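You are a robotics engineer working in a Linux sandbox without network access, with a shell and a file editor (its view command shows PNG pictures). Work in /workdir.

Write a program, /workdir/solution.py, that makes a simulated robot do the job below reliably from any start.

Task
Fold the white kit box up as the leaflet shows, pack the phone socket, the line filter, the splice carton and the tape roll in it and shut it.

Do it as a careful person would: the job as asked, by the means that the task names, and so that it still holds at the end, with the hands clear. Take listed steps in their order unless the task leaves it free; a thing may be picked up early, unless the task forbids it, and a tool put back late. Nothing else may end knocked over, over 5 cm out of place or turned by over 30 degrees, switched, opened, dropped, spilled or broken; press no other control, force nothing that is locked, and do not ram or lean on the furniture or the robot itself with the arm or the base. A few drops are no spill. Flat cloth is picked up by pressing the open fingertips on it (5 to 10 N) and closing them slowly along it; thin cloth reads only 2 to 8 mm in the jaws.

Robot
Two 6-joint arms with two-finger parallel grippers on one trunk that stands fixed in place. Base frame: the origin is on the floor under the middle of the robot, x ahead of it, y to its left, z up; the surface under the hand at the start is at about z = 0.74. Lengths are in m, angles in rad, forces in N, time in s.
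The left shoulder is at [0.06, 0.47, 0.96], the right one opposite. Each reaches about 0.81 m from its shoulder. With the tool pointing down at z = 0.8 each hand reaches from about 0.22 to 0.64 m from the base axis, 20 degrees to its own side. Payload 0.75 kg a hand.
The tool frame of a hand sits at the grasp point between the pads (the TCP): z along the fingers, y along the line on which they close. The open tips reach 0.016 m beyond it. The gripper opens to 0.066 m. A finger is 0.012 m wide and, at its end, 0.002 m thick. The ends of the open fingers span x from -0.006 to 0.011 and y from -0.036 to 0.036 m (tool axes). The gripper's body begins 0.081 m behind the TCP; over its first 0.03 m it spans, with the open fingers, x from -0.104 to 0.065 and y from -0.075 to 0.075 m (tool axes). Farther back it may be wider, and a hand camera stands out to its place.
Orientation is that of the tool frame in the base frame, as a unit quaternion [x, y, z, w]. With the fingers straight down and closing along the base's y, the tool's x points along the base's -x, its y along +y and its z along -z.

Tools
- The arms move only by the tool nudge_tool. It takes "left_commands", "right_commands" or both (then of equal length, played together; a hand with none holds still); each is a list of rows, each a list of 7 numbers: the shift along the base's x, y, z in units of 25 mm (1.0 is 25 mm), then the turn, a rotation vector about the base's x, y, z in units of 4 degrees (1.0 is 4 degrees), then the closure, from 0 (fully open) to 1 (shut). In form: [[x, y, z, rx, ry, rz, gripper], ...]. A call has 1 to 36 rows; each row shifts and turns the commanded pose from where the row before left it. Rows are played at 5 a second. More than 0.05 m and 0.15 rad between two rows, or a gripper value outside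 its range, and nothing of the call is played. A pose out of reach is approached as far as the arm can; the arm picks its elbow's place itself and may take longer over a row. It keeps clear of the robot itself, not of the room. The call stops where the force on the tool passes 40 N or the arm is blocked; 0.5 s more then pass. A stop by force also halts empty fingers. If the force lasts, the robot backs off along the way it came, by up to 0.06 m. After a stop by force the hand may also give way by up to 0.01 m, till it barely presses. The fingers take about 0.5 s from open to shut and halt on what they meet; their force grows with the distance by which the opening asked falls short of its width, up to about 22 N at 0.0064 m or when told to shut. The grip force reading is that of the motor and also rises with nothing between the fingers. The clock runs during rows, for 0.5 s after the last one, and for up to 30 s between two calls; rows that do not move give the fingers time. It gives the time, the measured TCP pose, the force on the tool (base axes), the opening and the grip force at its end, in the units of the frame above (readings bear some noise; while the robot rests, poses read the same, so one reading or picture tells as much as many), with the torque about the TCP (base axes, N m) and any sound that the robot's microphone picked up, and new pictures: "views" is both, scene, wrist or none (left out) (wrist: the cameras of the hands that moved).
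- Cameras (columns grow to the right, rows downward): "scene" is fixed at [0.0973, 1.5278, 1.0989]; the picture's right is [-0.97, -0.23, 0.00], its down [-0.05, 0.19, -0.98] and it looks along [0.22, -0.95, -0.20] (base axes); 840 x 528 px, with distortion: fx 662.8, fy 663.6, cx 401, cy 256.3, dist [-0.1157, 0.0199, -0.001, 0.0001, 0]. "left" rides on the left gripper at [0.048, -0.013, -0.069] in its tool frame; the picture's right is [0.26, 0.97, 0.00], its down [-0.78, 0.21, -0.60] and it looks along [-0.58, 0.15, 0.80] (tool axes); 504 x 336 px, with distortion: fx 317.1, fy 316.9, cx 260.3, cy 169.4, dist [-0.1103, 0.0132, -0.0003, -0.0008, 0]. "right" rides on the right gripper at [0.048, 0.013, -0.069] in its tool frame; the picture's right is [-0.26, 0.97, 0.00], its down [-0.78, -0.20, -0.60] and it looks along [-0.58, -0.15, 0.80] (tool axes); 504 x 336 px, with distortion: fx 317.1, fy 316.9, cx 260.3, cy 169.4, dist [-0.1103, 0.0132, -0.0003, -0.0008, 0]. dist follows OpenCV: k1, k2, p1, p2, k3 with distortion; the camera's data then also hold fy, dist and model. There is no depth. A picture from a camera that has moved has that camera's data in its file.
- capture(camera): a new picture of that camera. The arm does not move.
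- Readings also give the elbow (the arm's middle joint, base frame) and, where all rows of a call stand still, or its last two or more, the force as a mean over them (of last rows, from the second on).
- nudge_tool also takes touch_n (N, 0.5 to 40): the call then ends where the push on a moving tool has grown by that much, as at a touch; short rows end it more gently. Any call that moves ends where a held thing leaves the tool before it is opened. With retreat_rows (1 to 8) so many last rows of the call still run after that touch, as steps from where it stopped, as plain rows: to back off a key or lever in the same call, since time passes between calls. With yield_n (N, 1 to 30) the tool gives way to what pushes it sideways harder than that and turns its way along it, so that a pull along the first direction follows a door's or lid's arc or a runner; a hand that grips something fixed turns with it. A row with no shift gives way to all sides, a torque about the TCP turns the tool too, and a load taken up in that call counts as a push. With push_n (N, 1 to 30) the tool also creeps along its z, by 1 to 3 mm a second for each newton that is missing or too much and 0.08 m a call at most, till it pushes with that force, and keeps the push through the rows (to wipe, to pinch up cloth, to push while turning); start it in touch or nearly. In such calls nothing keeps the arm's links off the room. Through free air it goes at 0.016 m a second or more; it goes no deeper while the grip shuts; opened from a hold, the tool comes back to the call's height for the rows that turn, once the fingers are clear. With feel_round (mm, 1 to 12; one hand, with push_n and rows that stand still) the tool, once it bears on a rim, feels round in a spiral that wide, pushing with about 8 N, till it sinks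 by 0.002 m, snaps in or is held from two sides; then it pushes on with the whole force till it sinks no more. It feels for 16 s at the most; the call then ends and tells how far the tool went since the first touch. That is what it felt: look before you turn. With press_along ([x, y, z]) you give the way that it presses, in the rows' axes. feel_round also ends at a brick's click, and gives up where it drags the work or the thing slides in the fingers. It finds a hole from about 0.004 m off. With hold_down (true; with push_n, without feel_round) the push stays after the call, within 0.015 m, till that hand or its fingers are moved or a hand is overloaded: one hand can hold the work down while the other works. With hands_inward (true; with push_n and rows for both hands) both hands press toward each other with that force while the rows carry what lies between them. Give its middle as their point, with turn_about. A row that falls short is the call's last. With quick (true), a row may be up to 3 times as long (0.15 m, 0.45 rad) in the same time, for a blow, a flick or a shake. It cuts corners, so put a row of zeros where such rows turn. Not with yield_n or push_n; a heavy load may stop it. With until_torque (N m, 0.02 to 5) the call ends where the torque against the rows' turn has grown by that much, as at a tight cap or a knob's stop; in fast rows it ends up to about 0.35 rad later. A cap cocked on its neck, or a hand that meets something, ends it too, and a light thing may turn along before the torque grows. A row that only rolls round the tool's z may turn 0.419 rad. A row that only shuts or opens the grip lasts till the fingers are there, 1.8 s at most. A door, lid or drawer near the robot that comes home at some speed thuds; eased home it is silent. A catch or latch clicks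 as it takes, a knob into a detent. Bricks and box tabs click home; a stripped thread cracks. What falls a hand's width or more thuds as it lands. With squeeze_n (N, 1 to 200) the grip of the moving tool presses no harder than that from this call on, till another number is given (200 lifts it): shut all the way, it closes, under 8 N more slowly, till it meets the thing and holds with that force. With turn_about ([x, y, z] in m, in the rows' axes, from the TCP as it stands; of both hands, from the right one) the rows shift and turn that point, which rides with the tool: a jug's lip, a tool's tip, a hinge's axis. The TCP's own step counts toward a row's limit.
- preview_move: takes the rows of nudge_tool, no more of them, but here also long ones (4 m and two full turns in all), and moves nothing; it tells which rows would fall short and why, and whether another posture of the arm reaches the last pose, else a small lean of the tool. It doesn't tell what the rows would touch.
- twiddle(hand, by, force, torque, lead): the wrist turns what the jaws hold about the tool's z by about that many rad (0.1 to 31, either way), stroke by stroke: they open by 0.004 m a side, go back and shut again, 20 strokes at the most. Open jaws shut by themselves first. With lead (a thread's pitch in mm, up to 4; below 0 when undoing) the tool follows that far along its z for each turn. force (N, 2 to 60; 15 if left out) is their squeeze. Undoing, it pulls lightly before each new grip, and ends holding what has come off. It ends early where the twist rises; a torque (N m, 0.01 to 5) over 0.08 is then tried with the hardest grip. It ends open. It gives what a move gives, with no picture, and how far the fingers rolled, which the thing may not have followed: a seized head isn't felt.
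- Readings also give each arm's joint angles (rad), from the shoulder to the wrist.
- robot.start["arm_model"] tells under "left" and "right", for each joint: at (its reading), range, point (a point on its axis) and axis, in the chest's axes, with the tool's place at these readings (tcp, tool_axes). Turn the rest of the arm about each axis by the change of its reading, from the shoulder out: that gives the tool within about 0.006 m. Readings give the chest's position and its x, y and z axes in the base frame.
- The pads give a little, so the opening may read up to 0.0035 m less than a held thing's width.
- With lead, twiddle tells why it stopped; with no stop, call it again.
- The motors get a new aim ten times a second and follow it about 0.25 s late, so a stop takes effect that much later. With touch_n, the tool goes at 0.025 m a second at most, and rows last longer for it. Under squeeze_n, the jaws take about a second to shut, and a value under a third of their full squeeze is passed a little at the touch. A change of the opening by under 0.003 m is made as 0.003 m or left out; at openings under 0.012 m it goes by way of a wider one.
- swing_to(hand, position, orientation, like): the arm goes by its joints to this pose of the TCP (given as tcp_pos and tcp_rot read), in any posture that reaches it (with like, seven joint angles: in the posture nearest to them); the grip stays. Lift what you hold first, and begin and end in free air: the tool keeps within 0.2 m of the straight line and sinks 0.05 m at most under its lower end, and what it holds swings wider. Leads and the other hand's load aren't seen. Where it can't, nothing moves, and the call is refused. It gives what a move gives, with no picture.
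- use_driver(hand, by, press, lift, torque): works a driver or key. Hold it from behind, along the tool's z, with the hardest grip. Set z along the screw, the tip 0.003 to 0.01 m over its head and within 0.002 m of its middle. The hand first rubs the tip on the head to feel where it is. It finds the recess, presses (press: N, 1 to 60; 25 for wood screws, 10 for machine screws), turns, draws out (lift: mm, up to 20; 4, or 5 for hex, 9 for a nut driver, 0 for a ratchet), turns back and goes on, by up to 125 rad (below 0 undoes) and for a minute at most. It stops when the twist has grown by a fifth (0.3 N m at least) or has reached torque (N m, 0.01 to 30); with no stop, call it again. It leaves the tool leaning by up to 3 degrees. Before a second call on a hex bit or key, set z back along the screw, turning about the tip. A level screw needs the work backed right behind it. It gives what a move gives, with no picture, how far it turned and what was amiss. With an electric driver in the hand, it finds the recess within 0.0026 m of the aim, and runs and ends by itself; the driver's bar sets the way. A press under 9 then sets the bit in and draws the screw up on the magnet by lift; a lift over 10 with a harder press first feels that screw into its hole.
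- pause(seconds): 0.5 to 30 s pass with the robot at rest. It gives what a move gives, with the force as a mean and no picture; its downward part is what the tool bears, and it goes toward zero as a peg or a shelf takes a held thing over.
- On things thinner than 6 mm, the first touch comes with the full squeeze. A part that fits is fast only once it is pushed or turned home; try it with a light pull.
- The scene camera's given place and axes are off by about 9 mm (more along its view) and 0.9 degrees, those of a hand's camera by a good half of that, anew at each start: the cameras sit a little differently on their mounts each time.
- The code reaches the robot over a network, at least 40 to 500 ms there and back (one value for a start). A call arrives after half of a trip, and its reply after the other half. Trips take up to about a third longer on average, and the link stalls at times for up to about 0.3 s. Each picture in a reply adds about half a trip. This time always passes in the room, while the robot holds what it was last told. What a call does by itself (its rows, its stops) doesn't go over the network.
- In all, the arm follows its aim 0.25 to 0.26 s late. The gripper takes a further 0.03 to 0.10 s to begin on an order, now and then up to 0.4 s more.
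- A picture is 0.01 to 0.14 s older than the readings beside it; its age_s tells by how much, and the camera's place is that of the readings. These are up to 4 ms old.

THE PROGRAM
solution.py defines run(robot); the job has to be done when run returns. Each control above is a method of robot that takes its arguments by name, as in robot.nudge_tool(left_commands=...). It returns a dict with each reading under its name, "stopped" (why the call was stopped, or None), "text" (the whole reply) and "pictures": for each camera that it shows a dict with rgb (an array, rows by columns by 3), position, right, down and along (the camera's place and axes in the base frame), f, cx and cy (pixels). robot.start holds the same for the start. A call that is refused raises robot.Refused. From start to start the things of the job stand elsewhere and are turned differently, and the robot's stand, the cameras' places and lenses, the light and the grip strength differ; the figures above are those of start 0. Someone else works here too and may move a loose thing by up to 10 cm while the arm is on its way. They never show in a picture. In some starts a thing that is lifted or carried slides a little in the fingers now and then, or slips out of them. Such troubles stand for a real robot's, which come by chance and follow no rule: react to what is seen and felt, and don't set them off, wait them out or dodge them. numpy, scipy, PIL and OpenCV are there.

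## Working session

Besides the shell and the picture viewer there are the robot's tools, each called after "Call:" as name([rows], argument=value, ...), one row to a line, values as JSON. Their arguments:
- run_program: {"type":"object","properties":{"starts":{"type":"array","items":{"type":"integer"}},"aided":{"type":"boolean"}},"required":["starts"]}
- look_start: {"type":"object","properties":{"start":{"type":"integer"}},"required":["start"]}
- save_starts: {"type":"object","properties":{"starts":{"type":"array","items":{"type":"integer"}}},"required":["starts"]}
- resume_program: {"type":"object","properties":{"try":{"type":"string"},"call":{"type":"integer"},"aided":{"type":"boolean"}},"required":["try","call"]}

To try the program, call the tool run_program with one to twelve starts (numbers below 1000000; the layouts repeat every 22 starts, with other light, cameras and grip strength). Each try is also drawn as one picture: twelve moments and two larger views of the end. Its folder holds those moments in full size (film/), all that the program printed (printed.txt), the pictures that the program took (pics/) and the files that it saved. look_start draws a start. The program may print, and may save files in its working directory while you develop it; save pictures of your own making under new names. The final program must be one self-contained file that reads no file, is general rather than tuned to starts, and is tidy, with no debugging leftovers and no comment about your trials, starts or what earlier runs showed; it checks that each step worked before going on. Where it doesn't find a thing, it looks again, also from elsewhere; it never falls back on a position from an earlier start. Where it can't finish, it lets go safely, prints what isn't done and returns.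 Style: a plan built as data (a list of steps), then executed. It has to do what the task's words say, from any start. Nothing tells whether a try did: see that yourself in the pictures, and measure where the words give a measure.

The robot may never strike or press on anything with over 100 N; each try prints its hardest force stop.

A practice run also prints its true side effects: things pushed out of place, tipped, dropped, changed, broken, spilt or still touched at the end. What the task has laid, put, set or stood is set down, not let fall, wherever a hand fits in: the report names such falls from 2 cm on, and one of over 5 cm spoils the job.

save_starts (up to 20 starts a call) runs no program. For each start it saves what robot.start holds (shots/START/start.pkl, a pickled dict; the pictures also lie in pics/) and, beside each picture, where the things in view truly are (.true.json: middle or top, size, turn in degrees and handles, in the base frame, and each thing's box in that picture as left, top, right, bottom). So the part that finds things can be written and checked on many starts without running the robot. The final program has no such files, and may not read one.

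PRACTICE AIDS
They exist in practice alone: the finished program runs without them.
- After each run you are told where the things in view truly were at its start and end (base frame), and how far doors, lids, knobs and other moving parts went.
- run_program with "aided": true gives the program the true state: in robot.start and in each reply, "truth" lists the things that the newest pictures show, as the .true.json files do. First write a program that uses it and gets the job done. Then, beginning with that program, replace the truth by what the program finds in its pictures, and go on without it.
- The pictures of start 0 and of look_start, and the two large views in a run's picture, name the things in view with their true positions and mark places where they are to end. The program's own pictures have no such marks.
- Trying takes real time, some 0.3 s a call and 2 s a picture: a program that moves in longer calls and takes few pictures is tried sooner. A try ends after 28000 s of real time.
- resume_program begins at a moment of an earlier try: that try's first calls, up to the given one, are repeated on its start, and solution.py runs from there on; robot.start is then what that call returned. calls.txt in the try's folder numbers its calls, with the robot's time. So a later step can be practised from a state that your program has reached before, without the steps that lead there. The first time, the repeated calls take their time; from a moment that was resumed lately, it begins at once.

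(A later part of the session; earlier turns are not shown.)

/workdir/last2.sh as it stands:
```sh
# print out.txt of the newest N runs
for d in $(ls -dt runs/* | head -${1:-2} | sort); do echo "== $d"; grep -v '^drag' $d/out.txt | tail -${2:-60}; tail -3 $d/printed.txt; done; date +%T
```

Call:
run_program(starts=[14,4,6], aided=true)

```text
start 14: the program ran to its end; ended at 125 s after 68 calls; force stops 0; side effects: none; picture: runs/035_start14/film.png
truly, at the start (base frame, m): white kit box middle [0.421, 0.092, 0.741], turned 6.0 degrees; phone socket middle [0.322, -0.235, 0.752], turned -99.0 degrees; white kit box inside top [0.421, 0.093, 0.742], turned 6.0 degrees; line filter middle [0.441, -0.206, 0.751], turned -88.0 degrees; splice carton middle [0.549, -0.219, 0.752], turned -80.0 degrees; tape roll middle [0.652, -0.23, 0.749], turned -173.0 degrees; white kit box inner wall middle [0.44, -0.084, 0.741], turned to -0.0 degrees (shut 90.0, open 0.0); white kit box left side middle [0.304, 0.079, 0.741], turned to 0.0 degrees (shut 90.0, open 0.0); white kit box wall top middle [0.437, -0.057, 0.741], turned to -0.0 degrees (shut 90.0, open 0.0); white kit box left front ear middle [0.318, -0.041, 0.741], turned to -0.0 degrees (shut 90.0, open 0.0); white kit box front wall middle [0.434, -0.028, 0.741], turned to -0.0 degrees (shut 90.0, open 0.0); white kit box left back ear middle [0.292, 0.199, 0.741], turned to 0.0 degrees (shut 90.0, open 0.0); white kit box back wall middle [0.408, 0.212, 0.741], turned to -0.0 degrees (shut 90.0, open 0.0); white kit box right front ear middle [0.55, -0.017, 0.741], turned to -0.0 degrees (shut 90.0, open 0.0); white kit box left lid wing middle [0.287, 0.32, 0.741], turned to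 0.0 degrees (shut 90.0, open 0.0); white kit box right side middle [0.537, 0.104, 0.741], turned to 0.0 degrees (shut 90.0, open 0.0)
truly, at the end (base frame, m): white kit box middle [0.418, 0.074, 0.741], turned 5.0 degrees; phone socket middle [0.322, -0.235, 0.752], turned -99.0 degrees; white kit box inside top [0.418, 0.076, 0.742], turned 5.0 degrees; line filter middle [0.441, -0.206, 0.751], turned -88.0 degrees; splice carton middle [0.549, -0.219, 0.752], turned -80.0 degrees; tape roll middle [0.652, -0.23, 0.749], turned -173.0 degrees; white kit box lid flap middle [0.385, 0.421, 0.75], turned to 25.2 degrees (shut 90.0, open 0.0); white kit box lid middle [0.396, 0.311, 0.741], turned to -0.0 degrees (shut 90.0, open 0.0); white kit box left lid wing middle [0.29, 0.305, 0.75], turned to 26.6 degrees (shut 90.0, open 0.0); white kit box right lid wing middle [0.503, 0.325, 0.742], turned to 3.5 degrees (shut 90.0, open 0.0); white kit box back wall middle [0.407, 0.195, 0.741], turned to 0.0 degrees (shut 90.0, open 0.0); white kit box right back ear middle [0.521, 0.205, 0.75], turned to 0.2 degrees (shut 90.0, open 0.0); white kit box left back ear middle [0.291, 0.183, 0.748], turned to 0.0 degrees (shut 90.0, open 0.0); white kit box right side middle [0.533, 0.085, 0.751], turned to 21.5 degrees (shut 90.0, open 0.0); white kit box left side middle [0.302, 0.064, 0.748], turned to 15.9 degrees (shut 90.0, open 0.0); white kit box inner wall middle [0.434, -0.102, 0.741], turned to 0.0 degrees (shut 90.0, open 0.0)
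truly, parts that move: white kit box inner wall turns from 90 (shut) to 0 (open) degrees: -0 at the start, -0 to -0 on the way, 0 at the end; white kit box left side turns from 90 (shut) to 0 (open) degrees: 0 at the start, 0 to 29 on the way, 15.9 at the end; white kit box wall top turns from 90 (shut) to 0 (open) degrees: -0 at the start, -0 to -0 on the way, -0 at the end; white kit box left front ear turns from 90 (shut) to 0 (open) degrees: -0 at the start, -0 to -0 on the way, -0 at the end; white kit box front wall turns from 90 (shut) to 0 (open) degrees: -0 at the start, -0 to 0.2 on the way, 0.2 at the end; white kit box left back ear turns from 90 (shut) to 0 (open) degrees: 0 at the start, 0 to 0.1 on the way, 0 at the end; white kit box back wall turns from 90 (shut) to 0 (open) degrees: -0 at the start, -0.3 to 0.2 on the way, 0 at the end; white kit box right front ear turns from 90 (shut) to 0 (open) degrees: -0 at the start, -0 to 0.1 on the way, 0 at the end

start 4: the program ran to its end; ended at 137 s after 72 calls; force stops 0; side effects: none; picture: runs/035_start4/film.png
truly, at the start (base frame, m): white kit box middle [0.393, 0.123, 0.741], turned 7.0 degrees; phone socket middle [0.303, -0.153, 0.752], turned -78.0 degrees; white kit box inside top [0.393, 0.124, 0.742], turned 7.0 degrees; line filter middle [0.388, -0.164, 0.751], turned 77.0 degrees; splice carton middle [0.464, -0.142, 0.752], turned -90.0 degrees; tape roll middle [0.576, -0.137, 0.749], turned -141.0 degrees; white kit box back wall middle [0.378, 0.243, 0.741], turned to -0.0 degrees (shut 90.0, open 0.0); white kit box right side middle [0.509, 0.138, 0.741], turned to 0.0 degrees (shut 90.0, open 0.0); white kit box left side middle [0.277, 0.108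, 0.741], turned to 0.0 degrees (shut 90.0, open 0.0); white kit box right back ear middle [0.494, 0.257, 0.741], turned to 0.0 degrees (shut 90.0, open 0.0); white kit box left back ear middle [0.262, 0.228, 0.741], turned to 0.0 degrees (shut 90.0, open 0.0); white kit box front wall middle [0.408, 0.003, 0.741], turned to -0.0 degrees (shut 90.0, open 0.0); white kit box wall top middle [0.412, -0.025, 0.741], turned to -0.0 degrees (shut 90.0, open 0.0); white kit box right front ear middle [0.524, 0.017, 0.741], turned to -0.0 degrees (shut 90.0, open 0.0); white kit box left front ear middle [0.292, -0.012, 0.741], turned to -0.0 degrees (shut 90.0, open 0.0); white kit box lid middle [0.363, 0.359, 0.741], turned to 0.0 degrees (shut 90.0, open 0.0)
truly, at the end (base frame, m): white kit box middle [0.374, 0.118, 0.741], turned 12.0 degrees; phone socket middle [0.303, -0.153, 0.752], turned -78.0 degrees; white kit box inside top [0.374, 0.12, 0.742], turned 12.0 degrees; line filter middle [0.388, -0.164, 0.751], turned 77.0 degrees; splice carton middle [0.464, -0.142, 0.752], turned -90.0 degrees; tape roll middle [0.576, -0.137, 0.749], turned -141.0 degrees; white kit box lid flap middle [0.302, 0.46, 0.75], turned to 25.5 degrees (shut 90.0, open 0.0); white kit box lid middle [0.325, 0.351, 0.741], turned to 0.0 degrees (shut 90.0, open 0.0); white kit box right lid wing middle [0.428, 0.377, 0.75], turned to 25.4 degrees (shut 90.0, open 0.0); white kit box left lid wing middle [0.218, 0.333, 0.741], turned to 0.0 degrees (shut 90.0, open 0.0); white kit box back wall middle [0.349, 0.237, 0.741], turned to -0.0 degrees (shut 90.0, open 0.0); white kit box left back ear middle [0.237, 0.212, 0.752], turned to 0.0 degrees (shut 90.0, open 0.0); white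 kit box right back ear middle [0.462, 0.26, 0.75], turned to 0.3 degrees (shut 90.0, open 0.0); white kit box left side middle [0.261, 0.095, 0.752], turned to 24.3 degrees (shut 90.0, open 0.0); white kit box right side middle [0.487, 0.142, 0.749], turned to 18.9 degrees (shut 90.0, open 0.0); white kit box inner wall middle [0.41, -0.055, 0.741], turned to -0.1 degrees (shut 90.0, open 0.0)
truly, parts that move: white kit box back wall turns from 90 (shut) to 0 (open) degrees: -0 at the start, -0.2 to 0.2 on the way, -0 at the end; white kit box right side turns from 90 (shut) to 0 (open) degrees: 0 at the start, 0 to 31.4 on the way, 18.9 at the end; white kit box left side turns from 90 (shut) to 0 (open) degrees: 0 at the start, 0 to 55 on the way, 24.3 at the end; white kit box right back ear turns from 90 (shut) to 0 (open) degrees: 0 at the start, 0 to 0.4 on the way, 0.3 at the end; white kit box left back ear turns from 90 (shut) to 0 (open) degrees: 0 at the start, 0 to 0.1 on the way, 0 at the end; white kit box front wall turns from 90 (shut) to 0 (open) degrees: -0 at the start, -0 to 0.3 on the way, 0.1 at the end; white kit box wall top turns from 90 (shut) to 0 (open) degrees: -0 at the start, -0.1 to -0 on the way, -0.1 at the end; white kit box right front ear turns from 90 (shut) to 0 (open) degrees: -0 at the start, -0 to 0.2 on the way, 0.2 at the end

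start 6: the program ran to its end; ended at 133 s after 73 calls; force stops 0; side effects: none; picture: runs/035_start6/film.png
truly, at the start (base frame, m): white kit box middle [0.453, 0.129, 0.741], turned 18.0 degrees; phone socket middle [0.299, -0.13, 0.752], turned 124.0 degrees; white kit box inside top [0.452, 0.13, 0.742], turned 18.0 degrees; line filter middle [0.373, -0.137, 0.751], turned -89.0 degrees; splice carton middle [0.46, -0.155, 0.752], turned 2.0 degrees; tape roll middle [0.632, -0.13, 0.749], turned 70.0 degrees; white kit box left side middle [0.341, 0.092, 0.741], turned to 0.0 degrees (shut 90.0, open 0.0); white kit box left back ear middle [0.304, 0.206, 0.741], turned to 0.0 degrees (shut 90.0, open 0.0); white kit box left front ear middle [0.38, -0.023, 0.741], turned to -0.0 degrees (shut 90.0, open 0.0); white kit box back wall middle [0.415, 0.243, 0.741], turned to -0.0 degrees (shut 90.0, open 0.0); white kit box front wall middle [0.49, 0.014, 0.741], turned to -0.0 degrees (shut 90.0, open 0.0); white kit box wall top middle [0.499, -0.013, 0.741], turned to -0.0 degrees (shut 90.0, open 0.0); white kit box left lid wing middle [0.274, 0.324, 0.741], turned to 0.0 degrees (shut 90.0, open 0.0); white kit box inner wall middle [0.508, -0.039, 0.741], turned to -0.0 degrees (shut 90.0, open 0.0); white kit box right side middle [0.564, 0.166, 0.741], turned to 0.0 degrees (shut 90.0, open 0.0); white kit box lid middle [0.378, 0.354, 0.741], turned to 0.0 degrees (shut 90.0, open 0.0)
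truly, at the end (base frame, m): white kit box middle [0.457, 0.108, 0.741], turned 17.0 degrees; phone socket middle [0.299, -0.13, 0.752], turned 124.0 degrees; white kit box inside top [0.457, 0.109, 0.742], turned 17.0 degrees; line filter middle [0.373, -0.137, 0.751], turned -89.0 degrees; splice carton middle [0.46, -0.155, 0.752], turned 2.0 degrees; tape roll middle [0.632, -0.13, 0.749], turned 70.0 degrees; white kit box lid flap middle [0.355, 0.441, 0.751], turned to 27.9 degrees (shut 90.0, open 0.0); white kit box lid middle [0.388, 0.335, 0.741], turned to 0.0 degrees (shut 90.0, open 0.0); white kit box left lid wing middle [0.285, 0.308, 0.751], turned to 29.0 degrees (shut 90.0, open 0.0); white kit box right lid wing middle [0.49, 0.371, 0.742], turned to 3.3 degrees (shut 90.0, open 0.0); white kit box back wall middle [0.422, 0.223, 0.741], turned to -0.0 degrees (shut 90.0, open 0.0); white kit box right back ear middle [0.532, 0.256, 0.75], turned to 0.0 degrees (shut 90.0, open 0.0); white kit box left back ear middle [0.311, 0.189, 0.748], turned to 0.1 degrees (shut 90.0, open 0.0); white kit box right side middle [0.568, 0.142, 0.75], turned to 19.8 degrees (shut 90.0, open 0.0); white kit box left side middle [0.346, 0.074, 0.748], turned to 16.3 degrees (shut 90.0, open 0.0)
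truly, parts that move: white kit box left side turns from 90 (shut) to 0 (open) degrees: 0 at the start, 0 to 28.7 on the way, 16.3 at the end; white kit box left back ear turns from 90 (shut) to 0 (open) degrees: 0 at the start, 0 to 0.1 on the way, 0.1 at the end; white kit box left front ear turns from 90 (shut) to 0 (open) degrees: -0 at the start, -0 to -0 on the way, 0 at the end; white kit box back wall turns from 90 (shut) to 0 (open) degrees: -0 at the start, -0.1 to 0.2 on the way, -0 at the end; white kit box front wall turns from 90 (shut) to 0 (open) degrees: -0 at the start, -0 to 0.2 on the way, 0.1 at the end; white kit box wall top turns from 90 (shut) to 0 (open) degrees: -0 at the start, -0 to -0 on the way, -0 at the end; white kit box left lid wing turns from 90 (shut) to 0 (open) degrees: 0 at the start, 0 to 65.1 on the way, 29 at the end; white kit box inner wall turns from 90 (shut) to 0 (open) degrees: -0 at the start, -0 to -0 on the way, -0 at the end
```

```bash
cd /workdir && sh last2.sh 3 70 | sed 's/ c[0-9]* t[0-9]* l//'
```

```text
== runs/035_start14
every row is in reach
# left side 0 1 12 14
  close d11.6 w62.8 g7 F18 | -0.4,-0.2,-0.0 LS0
  roll 23.0 e-1.0 d12.4 w60.8 g6 F27 | 0.3,-1.1,0.0 LS29
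  roll 45.0 e-9.0 d13.0 w49.1 g0 F18 | 3.0,-3.1,0.6 LS16
  back d12.1 w65.5 g0 F10 | 4.8,-4.7,0.9 LS16
# right side 1 1 -12 14
  close d10.9 w63.0 g3 F20 | -0.1,0.3,0.1 RS0
  roll 4.5 e-0.4 d12.3 w62.6 g7 F22 | -1.3,0.9,0.2 RS6
  roll 13.0 e-0.2 d13.9 w62.1 g5 F20 | -2.8,2.6,0.4 RS16
  roll 23.0 e-9.8 d13.7 w51.6 g0 F15 | -3.2,2.8,0.6 RS3
  back d10.6 w66.0 g0 F17 | -6.2,4.5,0.5 RS3
  close d11.1 w63.8 g4 F18 | 0.4,0.3,0.0 RS3
  roll 4.5 e-0.4 d13.8 w63.4 g6 F19 | -2.1,1.6,0.7 RS9
  roll 13.0 e-0.2 d15.0 w62.8 g4 F20 | -3.3,2.2,0.9 RS19
  roll 23.0 e-0.3 d15.2 w61.6 g6 F17 | -3.4,2.6,0.8 RS32
  roll 45.0 e-6.2 d7.0 w52.2 g2 F12 | -3.9,2.6,0.9 RS52
  back d12.5 w65.8 g0 F18 | -9.2,3.9,0.7 RS22
# left lid wing 0 -1 0 11
  close d16.2 w60.5 g3 F26 | 0.1,-0.1,0.0 LW1
  roll 23.0 e-1.1 d17.3 w57.9 g6 F31 | 0.3,-0.2,-0.2 LW33
  roll 45.0 e-1.1 d18.6 w52.7 g4 F26 | 1.1,-1.3,-0.2 LW62
  back d16.4 w66.0 g0 F7 | 8.8,-5.9,-2.3 LW27
# right lid wing 1 1 12 14
  close d16.1 w62.0 g4 F26 | 0.0,0.0,0.0 RW0
  roll 4.5 e-0.4 d16.2 w61.6 g7 F21 | 0.0,0.0,0.0 RW8
  roll 13.0 e-7.9 d16.0 w53.2 g0 F20 | 0.1,-0.0,-0.2 RW1
  back d16.8 w66.0 g0 F8 | -0.9,-0.5,-0.2 RW1
  close d14.6 w59.4 g5 F29 | 0.0,0.0,0.0 RW1
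  roll 4.5 e-1.4 d13.8 w58.0 g10 F18 | 0.0,0.0,0.0 RW9
  roll 13.0 e-0.5 d13.9 w57.1 g6 F18 | 0.0,0.0,0.0 RW20
  roll 23.0 e-8.1 d13.3 w48.0 g0 F15 | 0.7,-0.1,0.1 RW4
  back d12.8 w66.0 g0 F10 | -0.9,-0.3,0.2 RW4
# lid flap 0 1 0 12
  close d16.3 w64.0 g3 F20 | 0.0,1.4,-0.2 FL0
  roll 23.0 e-4.1 d14.9 w57.8 g7 F23 | 0.0,1.4,-0.2 FL32
  roll 45.0 e-1.6 d11.4 w50.7 g3 F27 | 0.0,1.4,-0.2 FL58
  back d16.3 w66.0 g0 F8 | -1.5,-14.2,-0.5 FL25
real 287 sim 125.3
== runs/035_start4
every row is in reach
# left side 1 -1 0 14
  close d9.1 w61.7 g4 F20 | -0.5,0.2,0.0 LS0
  roll 4.5 e-0.3 d9.2 w61.4 g7 F17 | -0.5,0.2,0.0 LS7
  roll 13.0 e-0.1 d9.3 w61.1 g6 F20 | -0.5,0.2,0.0 LS17
  roll 23.0 e-9.7 d8.9 w50.8 g0 F14 | -1.1,0.1,0.0 LS4
  back d8.6 w66.0 g0 F9 | 0.1,0.4,0.1 LS4
  close d9.7 w62.0 g4 F23 | -0.5,0.1,0.0 LS4
  roll 4.5 e-0.3 d9.6 w61.7 g4 F20 | -0.5,0.1,0.0 LS11
  roll 13.0 e-0.2 d10.0 w61.1 g8 F23 | -0.4,0.1,-0.0 LS21
  roll 23.0 e-0.3 d10.1 w60.1 g4 F22 | -0.4,0.1,-0.0 LS32
  roll 45.0 e-3.9 d7.4 w53.5 g5 F19 | 1.9,-0.8,0.6 LS55
  back d9.8 w66.0 g0 F9 | 9.9,-0.1,1.3 LS25
# right side 0 1 0 14
  close d12.6 w63.4 g3 F21 | -0.8,0.1,0.1 RS0
  roll 23.0 e-9.6 d14.9 w52.8 g0 F15 | -3.6,1.5,0.8 RS3
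  back d10.0 w66.0 g0 F12 | -5.5,3.1,0.5 RS3
  close d10.8 w61.7 g5 F18 | -0.8,0.1,0.3 RS3
  roll 23.0 e-0.6 d14.6 w60.1 g6 F16 | -4.3,2.3,0.6 RS31
  roll 45.0 e-10.7 d7.7 w46.9 g0 F11 | -9.5,3.5,0.3 RS19
  back d8.4 w66.0 g0 F13 | -13.2,4.8,0.2 RS19
# left lid wing 1 -1 12 11
   ! 43 left hand out of reach, approached as far as the arm can: row 2 (row 2: the arm would meet the robot's body; short by 0.015 m and 0.0 rad)
a move was stopped: out of reach
# right lid wing 0 1 12 13
  close d16.4 w61.1 g5 F20 | -1.1,0.6,0.0 RW0
  roll 23.0 e-7.0 d18.7 w52.5 g0 F17 | -2.8,1.5,0.5 RW6
  back d15.7 w65.7 g0 F7 | -3.7,1.7,0.5 RW6
  close d19.1 w64.7 g7 F20 | -0.1,0.0,0.2 RW6
  roll 45 e-5.6 d20.6 w49.8 g4 F16 | -5.1,-1.8,1.1 RW56
  back d18.5 w66.0 g0 F6 | -8.1,-3.5,2.4 RW26
# lid flap 1 1 12 11
  close d15.3 w62.4 g6 F22 | -0.5,2.6,-0.0 FL0
  roll 4.5 e-0.3 d15.0 w62.0 g4 F16 | -0.5,2.6,-0.0 FL8
  roll 13.0 e-0.4 d15.0 w61.1 g7 F21 | -0.5,2.6,-0.0 FL20
  roll 23.0 e-0.4 d15.3 w59.4 g8 F24 | -0.5,2.6,-0.0 FL33
   ! 70 stopped in row 6 (left hand): the held thing left the tool; the commanded pose is now the measured one
  roll 45.0 e-6.9 d13.8 w47.5 g0 F4 | -0.2,-5.7,-0.0 FL26
   ! 71 stopped in row 1 (left hand): the held thing left the tool; the commanded pose is now the measured one
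  back d16.6 w66.0 g0 F6 | 0.3,-7.7,-0.3 FL26
real 316 sim 136.6
== runs/035_start6
every row is in reach
# left side 0 -1 -12 14
  close d10.1 w64.2 g4 F19 | -1.3,-0.0,-0.1 LS0
  roll 23.0 e-7.9 d9.8 w55.2 g0 F23 | -1.3,-0.2,-0.2 LS0
  back d9.3 w66.0 g0 F11 | -0.5,-0.1,-0.0 LS0
  close d9.8 w62.3 g7 F20 | -1.6,0.2,-0.2 LS0
  roll 23.0 e-0.9 d10.1 w60.5 g6 F24 | -1.1,-0.2,0.1 LS29
  roll 45.0 e-9.7 d9.8 w48.3 g0 F17 | -0.1,-2.2,0.5 LS16
  back d9.1 w66.0 g0 F11 | 1.4,-3.1,0.5 LS16
# right side 1 1 -12 14
  close d12.2 w64.9 g6 F22 | 0.4,0.2,0.1 RS0
  roll 4.5 e-0.3 d13.3 w64.6 g5 F20 | -1.1,1.2,0.4 RS7
  roll 13.0 e-0.4 d14.4 w63.9 g7 F20 | -1.8,2.1,0.6 RS17
  roll 23.0 e-6.7 d14.6 w56.4 g0 F15 | -1.7,2.2,0.6 RS2
  back d10.6 w65.5 g0 F14 | -3.9,4.2,0.6 RS2
  close d10.9 w63.7 g4 F25 | 0.2,0.3,0.0 RS2
  roll 4.5 e-0.4 d11.7 w63.3 g7 F19 | -0.3,0.6,0.3 RS8
  roll 13.0 e-0.1 d13.2 w62.8 g5 F18 | -1.5,1.9,0.6 RS18
  roll 23.0 e-1.0 d12.7 w61.0 g5 F16 | -1.7,1.9,0.5 RS30
  roll 45.0 e-8.0 d3.1 w49.9 g2 F12 | -3.9,2.7,0.6 RS47
  back d10.3 w66.0 g0 F14 | -5.0,3.1,0.7 RS20
# left lid wing 0 -1 0 11
  close d19.0 w63.7 g6 F18 | -0.0,0.1,0.0 LW0
  roll 23.0 e-1.3 d18.9 w60.5 g8 F28 | 0.0,0.1,-0.1 LW34
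  roll 45.0 e-1.2 d19.1 w54.1 g4 F25 | 0.1,-0.2,-0.1 LW65
  back d18.4 w65.5 g0 F6 | 9.1,-5.5,-2.8 LW29
# right lid wing 1 1 12 13
  close d15.8 w59.8 g6 F25 | 0.0,0.0,0.0 RW1
  roll 4.5 e-0.2 d15.8 w59.6 g5 F19 | 0.0,0.0,0.0 RW8
  roll 13.0 e-7.2 d15.8 w52.0 g0 F15 | 0.0,0.0,0.0 RW0
  back d16.7 w66.0 g0 F5 | -1.3,-0.6,0.2 RW0
  close d17.8 w62.1 g5 F25 | 0.0,-0.0,0.0 RW0
  roll 4.5 e-0.1 d17.7 w61.9 g8 F17 | 0.0,-0.0,0.0 RW9
  roll 13.0 e-3.2 d17.9 w58.2 g0 F15 | 0.0,-0.0,0.0 RW3
  back d17.1 w66.0 g0 F5 | -0.1,-0.1,0.2 RW3
# lid flap 0 1 0 12
  close d17.5 w62.8 g6 F21 | -0.6,0.8,-0.0 FL0
  roll 23.0 e-1.1 d17.6 w59.8 g5 F26 | -0.6,0.8,-0.0 FL34
  roll 45.0 e-0.9 d17.9 w53.8 g4 F26 | -0.6,0.6,0.0 FL64
  back d19.1 w66.0 g0 F7 | -1.8,-19.3,-0.3 FL28
real 316 sim 133.2
10:28:16
```

```bash
cd /workdir && wc -l src/* && cat m.sh && cat src/a_motion.py
```

```text
  325 src/a_motion.py
  359 src/b_vision.py
   50 src/c_setup.py
  149 src/d_strokes.py
    6 src/x1.py
   11 src/x2.py
   17 src/x3.py
   68 src/z_dev.py
  985 total
cd /workdir; cat src/[a-m]_*.py src/z_dev.py "$@" > solution.py; python3 -m py_compile solution.py
"""Fold the white kit box, pack the four things in it and shut it.

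Lengths are in mm and forces in N. Fold angles are in degrees, joint angles in rad.
"""
import re
from collections import namedtuple

import cv2
import numpy as np
from scipy.optimize import least_squares
from scipy.spatial.transform import Rotation


class Trouble(Exception):
    """A step cannot go on as planned."""


# ---------------------------------------------------------------- geometry

EX, EY, EZ = np.eye(3)
inv, norm = np.linalg.inv, np.linalg.norm


def sind(a):
    return np.sin(np.radians(a))


def cosd(a):
    return np.cos(np.radians(a))


def unit(v):
    return np.asarray(v, float) / norm(v)


def expr(v):
    return cv2.Rodrigues(np.array(v, float))[0]


def logr(R):
    return Rotation.from_matrix(R).as_rotvec()


def turn(axis, degrees):
    return expr(np.asarray(axis) * np.radians(degrees))


def pose(p=(0, 0, 0), R=np.eye(3)):
    T = np.eye(4)
    T[:3, :3], T[:3, 3] = R, p
    return T


def twist(x):
    """The pose given by a shift and a rotation vector."""
    return pose(x[:3], expr(x[3:]))


def carry(T, points):
    return np.asarray(points, float) @ T[:3, :3].T + T[:3, 3]


def heading(T):
    return np.degrees(np.arctan2(T[1, 0], T[0, 0]))


def tool_axes(fingers, closing):
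    z = unit(fingers)
    y = unit(closing - z * (closing @ z))
    return np.array([np.cross(y, z), y, z]).T


# ---------------------------------------------------------------- the arms

SIDE = {"left": 1, "right": -1}
UPPER_ARM, FOREARM, HAND = np.array([59.55, 0, 300]), 300, 200
SHOULDER = np.array([60, 470, 960])
LIMITS = np.array([[-3.05, 3.05], [-1.815, 1.22], [.3, 3.1], [-3.05, 3.05], [-1.83, 2.19], [-3.05, 3.05]])
SAG = np.array([0, 2.9, 2.9, 8, 8, 0]) * 1e-6                # rad per N mm of the links' weight
FRICTION = np.array([4, 4.5, 6, 3, 3, 5]) * 1e-3             # rad by which a moving joint trails
GEAR_FRICTION = np.array([0, 1.15, .9, 0, 0, 0]) * 1e-6      # and more of that per N mm of load
COMPLIANCE = np.array([3, 3.8, 4.4, 13, 27, 50]) * 1e-6      # rad per N mm of load
TIP = np.array([3.2, 0, 15.3])                        # between the fingertips, tool axes
TIP_THICKNESS, TIP_WIDTH, OPEN = 2.16, 9.7, 66
FULL_SQUEEZE = 200

# A waypoint: tool pose, opening, force on the work, number of rows. None keeps what was.
Via = namedtuple("Via", "pose width force rows", defaults=(None,) * 4)


def about_y(a):
    c, s = np.cos(a), np.sin(a)
    return np.array([[c, 0, s], [0, 1, 0], [-s, 0, c]])


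def about_z(a):
    c, s = np.cos(a), np.sin(a)
    return np.array([[c, -s, 0], [s, c, 0], [0, 0, 1]])


class Arm:
    """One arm's kinematics, their calibration, and the offsets that make the soft joints track."""

    def __init__(self, name, reading):
        self.name, self.side = name, SIDE[name]
        self.shoulder = SHOULDER * [1, self.side, 1]
        self.offsets, self.base, self.tool = np.zeros(6), np.eye(4), np.eye(4)
        self.read(reading)
        self.resync()
        self.width = self.opening
        self.command = self.forward(self.q - self.sag(self.q))

    def links(self, q):
        s = self.side
        R0 = about_z(-s * q[0])
        R1 = R0 @ about_y(q[1])
        R2 = R1 @ about_y(q[2])
        R3 = R2 @ about_z(-s * q[3])
        R4 = R3 @ about_y(q[4])
        R5 = R4 @ about_z(-s * q[5])
        elbow = self.shoulder + R1 @ UPPER_ARM
        wrist = elbow + R2[:, 2] * FOREARM
        points = np.array([self.shoulder, self.shoulder, elbow, wrist, wrist, wrist])
        axes = np.array([-s * EZ, R0[:, 1], R1[:, 1], -s * R2[:, 2], R3[:, 1], -s * R4[:, 2]])
        return pose(wrist + R5[:, 2] * HAND, R5), points, axes

    def forward(self, q):
        return self.links(q)[0]

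    def inverse(self, T, near=None):
        s, upper = self.side, norm(UPPER_ARM)
        w = T[:3, 3] - T[:3, 2] * HAND - self.shoulder
        c = (w @ w - upper ** 2 - FOREARM ** 2) / (2 * upper * FOREARM)
        if abs(c) > 1:
            return None
        bend, crank = np.arccos(c), np.arctan2(UPPER_ARM[0], UPPER_ARM[2])
        q0 = -s * np.arctan2(w[1], w[0])
        q1 = np.arctan2(norm(w[:2]), w[2]) - np.arctan2(FOREARM * np.sin(bend), upper + FOREARM * c) - crank
        q2 = bend + crank
        M = (about_z(-s * q0) @ about_y(q1 + q2)).T @ T[:3, :3]
        a, b, g = np.arctan2(M[1, 2], M[0, 2]), np.arccos(np.clip(M[2, 2], -1, 1)), np.arctan2(M[2, 1], -M[2, 0])
        plain = np.array([q0, q1, q2, -s * a, b, -s * g])
        if near is None:
            return plain
        both = [plain, np.array([q0, q1, q2, -s * (a + np.pi), -b, -s * (g + np.pi)])]
        for q in both:
            q[[3, 5]] += 2 * np.pi * np.round((near - q)[[3, 5]] / (2 * np.pi))
        return min(both, key=lambda q: np.abs(q - near).sum())

    def weight(self, q):
        T, points, axes = self.links(q)
        masses = [(.9, points[1:3].mean(0), 2), (.7, points[2:4].mean(0), 3), (.9, points[3] + T[:3, :3] @ [10, 0, 90], 6)]
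        torque = np.zeros(6)
        for kg, at, joints in masses:
            torque[:joints] += (np.cross(axes, at - points) @ (-9.81 * kg * EZ))[:joints]
        return torque

    def sag(self, q):
        return SAG * self.weight(q)

    def read(self, reading):
        value = lambda key: np.array(reading[f"{self.name}_{key}"], float)
        self.reported = pose(value("tcp_pos") * 1000, Rotation.from_quat(value("tcp_rot")).as_matrix())
        coarse = np.delete(value("joint angles"), 2)
        fine = self.inverse(self.reported, coarse)
        self.q = fine if fine is not None and np.abs(fine - coarse).max() < .01 else coarse
        self.opening, self.squeeze, self.felt = float(value("opening")) * 1000, float(value("gripper_force")), value("force")

    def resync(self):
        """After a stop the commanded pose is only roughly known."""
        self.command, self.aim, self.adrift = self.forward(self.q), self.q.copy(), True
        self.drift, self.bias, self.force = np.zeros(6), np.zeros(6), np.zeros(3)

    def true_pose(self, q=None):
        return self.base @ self.forward((self.q if q is None else q) + self.offsets) @ self.tool

    def joints_for(self, T, near=None):
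        q = self.inverse(inv(self.base) @ T @ inv(self.tool), None if near is None else near + self.offsets)
        return None if q is None else q - self.offsets

    def solve(self, T, near=None):
        q = self.joints_for(T, near)
        if q is None or (q < LIMITS[:, 0] + .03).any() or (q > LIMITS[:, 1] - .03).any():
            raise Trouble(f"the {self.name} hand does not reach {np.round(T[:3, 3])}")
        return q

    def room(self, poses):
        """The smallest margin to a joint's limit or a straight wrist along these poses."""
        q, margin = None, 9
        for T in poses:
            q = self.joints_for(T, q)
            if q is None:
                return -9
            margin = min(margin, (q - LIMITS[:, 0]).min(), (LIMITS[:, 1] - q).min(), abs(q[4]) - .1)
        return margin

    def row(self, q, width, force, next_q):
        """One row of nudge_tool, led by the sag, the friction and the wanted force."""
        T, points, axes = self.links(q)
        torque = np.cross(axes, carry(T, TIP) - points) @ force
        step, pressing = q - self.aim, np.sign(torque) * (np.abs(torque) > 1000)
        self.drift = np.clip(self.drift + step / np.where(pressing, .003, .001), -1, 1)
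        yielding = (step * pressing < -1e-4) & ((next_q - q) * pressing < 1e-4)
        self.drift = np.where((pressing != 0) & ~yielding, pressing, self.drift)
        before, weight = self.command, self.weight(q)
        friction = (FRICTION + GEAR_FRICTION * np.abs(weight - torque)) * self.drift
        self.command = self.forward(q - SAG * weight + friction + self.bias + COMPLIANCE * torque)
        self.aim, self.width, self.force = q, width, force
        shift = (self.command - before)[:3, 3] / 25
        spin = np.degrees(logr(self.command[:3, :3] @ before[:3, :3].T)) / 4
        return [*map(float, shift), *map(float, spin), float(np.clip(1 - width / OPEN, 0, 1))]

    def path(self, vias, step=20, spin=.1):
        """Rows (joints, opening, force) that take the fingertips along straight lines."""
        q, width, force, rows = self.aim, self.width, self.force, []
        for via in vias:
            via = via if isinstance(via, Via) else Via(via)
            A = self.true_pose(q)
            B = A if via.pose is None else via.pose
            width1 = width if via.width is None else via.width
            force1 = force if via.force is None else np.asarray(via.force, float)
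            a, b, v = carry(A, TIP), carry(B, TIP), logr(B[:3, :3] @ A[:3, :3].T)
            n = via.rows or int(max(1, np.ceil(norm(b - a) / step), np.ceil(norm(v) / spin)))
            t = 0
            while t < 1 - 1e-6:
                dt = min(1 / n, 1 - t)
                while True:
                    R = expr(v * (t + dt)) @ A[:3, :3]
                    q1 = self.solve(pose(a + (b - a) * (t + dt) - R @ TIP, R), q)
                    if np.abs(q1 - q).max() < .18 or dt < .02 / n:
                        break
                    dt *= .7
                t, q = t + dt, q1
                rows.append((q, width + (width1 - width) * t, force + (force1 - force) * t))
            width, force = width1, force1
        return rows

    def joint_path(self, q, width=None, floor=None):
        """Rows that go to these joint angles through free air, the fingertips no lower than floor."""
        width = self.width if width is None else width
        start = self.aim
        n = int(np.abs((q - start) * [1, 1, 1, .7, .7, .6]).max() / .07) + 1
        while True:
            qs = [start + (q - start) * k / n for k in range(n + 1)]
            if floor is not None:
                qs[1:-1] = [self.lifted(u, floor) for u in qs[1:-1]]
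            Ts = [self.forward(u) for u in qs]
            if all(norm(logr(A[:3, :3] @ B[:3, :3].T)) < .115 and norm((A - B)[:3, 3]) < 32 for A, B in zip(Ts, Ts[1:])):
                return [(u, self.width + (width - self.width) * k / n, np.zeros(3)) for k, u in enumerate(qs) if k]
            n += 1

    def lifted(self, q, floor):
        T = self.true_pose(q)
        short = floor - carry(T, TIP)[2]
        up = self.joints_for(pose(EZ * short) @ T, q) if short > 0 else None
        return q if up is None or np.abs(up - q).max() > .5 else up


class Rig:
    """Plays paths on the robot and keeps the arms' readings."""

    def __init__(self, robot):
        self.robot, self.reply = robot, robot.start
        self.arms = {name: Arm(name, robot.start) for name in SIDE}
        self.left, self.right = self.arms["left"], self.arms["right"]

    def note(self, reply):
        self.reply = reply
        for arm in self.arms.values():
            arm.read(reply)

    def play(self, paths, may_stop=False, **options):
        """Play rows for one arm or both. Returns whether they ran to their end."""
        n = max(map(len, paths.values())) + 2 * ("views" in options)
        paths = {arm: rows + rows[-1:] * (n + 1 - len(rows)) for arm, rows in paths.items()}
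        i = 0
        while i < n:
            chunk = range(i, min(i + 36, n))
            rows = {f"{arm.name}_commands": [arm.row(*p[k], p[k + 1][0]) for k in chunk] for arm, p in paths.items()}
            extra = {key: value for key, value in options.items() if key != "views" or chunk.stop == n}
            if any(norm(r[:3]) > 1.95 or norm(r[3:6]) > 2.1 for hand in rows.values() for r in hand):
                extra["quick"] = True
            self.note(self.robot.nudge_tool(**rows, **extra))
            i, text = chunk.stop, self.reply["text"]
            if self.reply["stopped"] or "out of reach" in text:
                for arm in paths:
                    arm.resync()
                slipped = re.search(r"stopped in row (\d+).*held thing left", text)
                if may_stop:
                    return False
                if not slipped:
                    raise Trouble(f"a move was stopped: {self.reply['stopped'] or 'out of reach'}")
                i = chunk.start + int(slipped[1])
        return True

    def move(self, arm, *vias, step=20, spin=.1, **options):
        return self.play({arm: arm.path(vias, step, spin)}, **options)

    def travel(self, arm, T, width=None, **options):
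        """Go to a pose by the joints, no lower than its two ends."""
        if arm.adrift:
            self.swing(arm, arm.true_pose(), arm.q)
        floor = min(carry(T, TIP)[2], carry(arm.true_pose(arm.aim), TIP)[2])
        arm.bias = np.zeros(6)
        return self.play({arm: arm.joint_path(arm.solve(T), width, floor)}, **options)

    def swing(self, arm, T, near=None):
        """Go to a pose in the robot's own way; afterwards the commanded pose is known exactly."""
        q = arm.solve(T, near)
        C = arm.forward(q)
        self.note(self.robot.swing_to(hand=arm.name, position=list(C[:3, 3] / 1000), like=list(np.insert(q, 2, 0)),
                                      orientation=list(Rotation.from_matrix(C[:3, :3]).as_quat())))
        arm.resync()
        arm.command, arm.adrift = C, False

    def settle(self, arm, within=1.0, tries=2):
        """Take out what is left of the fingertips' error at the end of a move."""
        for _ in range(tries):
            if norm(carry(arm.true_pose(), TIP) - carry(arm.true_pose(arm.aim), TIP)) < within:
                return
            error = arm.aim - arm.q
            large = np.abs(error) > .0012
            arm.bias += np.where(large & (np.sign(error) * arm.drift > .9), .9 * error, 0)
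            arm.drift = np.where(large, np.sign(error), arm.drift)
            self.play({arm: [(arm.aim, arm.width, arm.force)] * 2})
```

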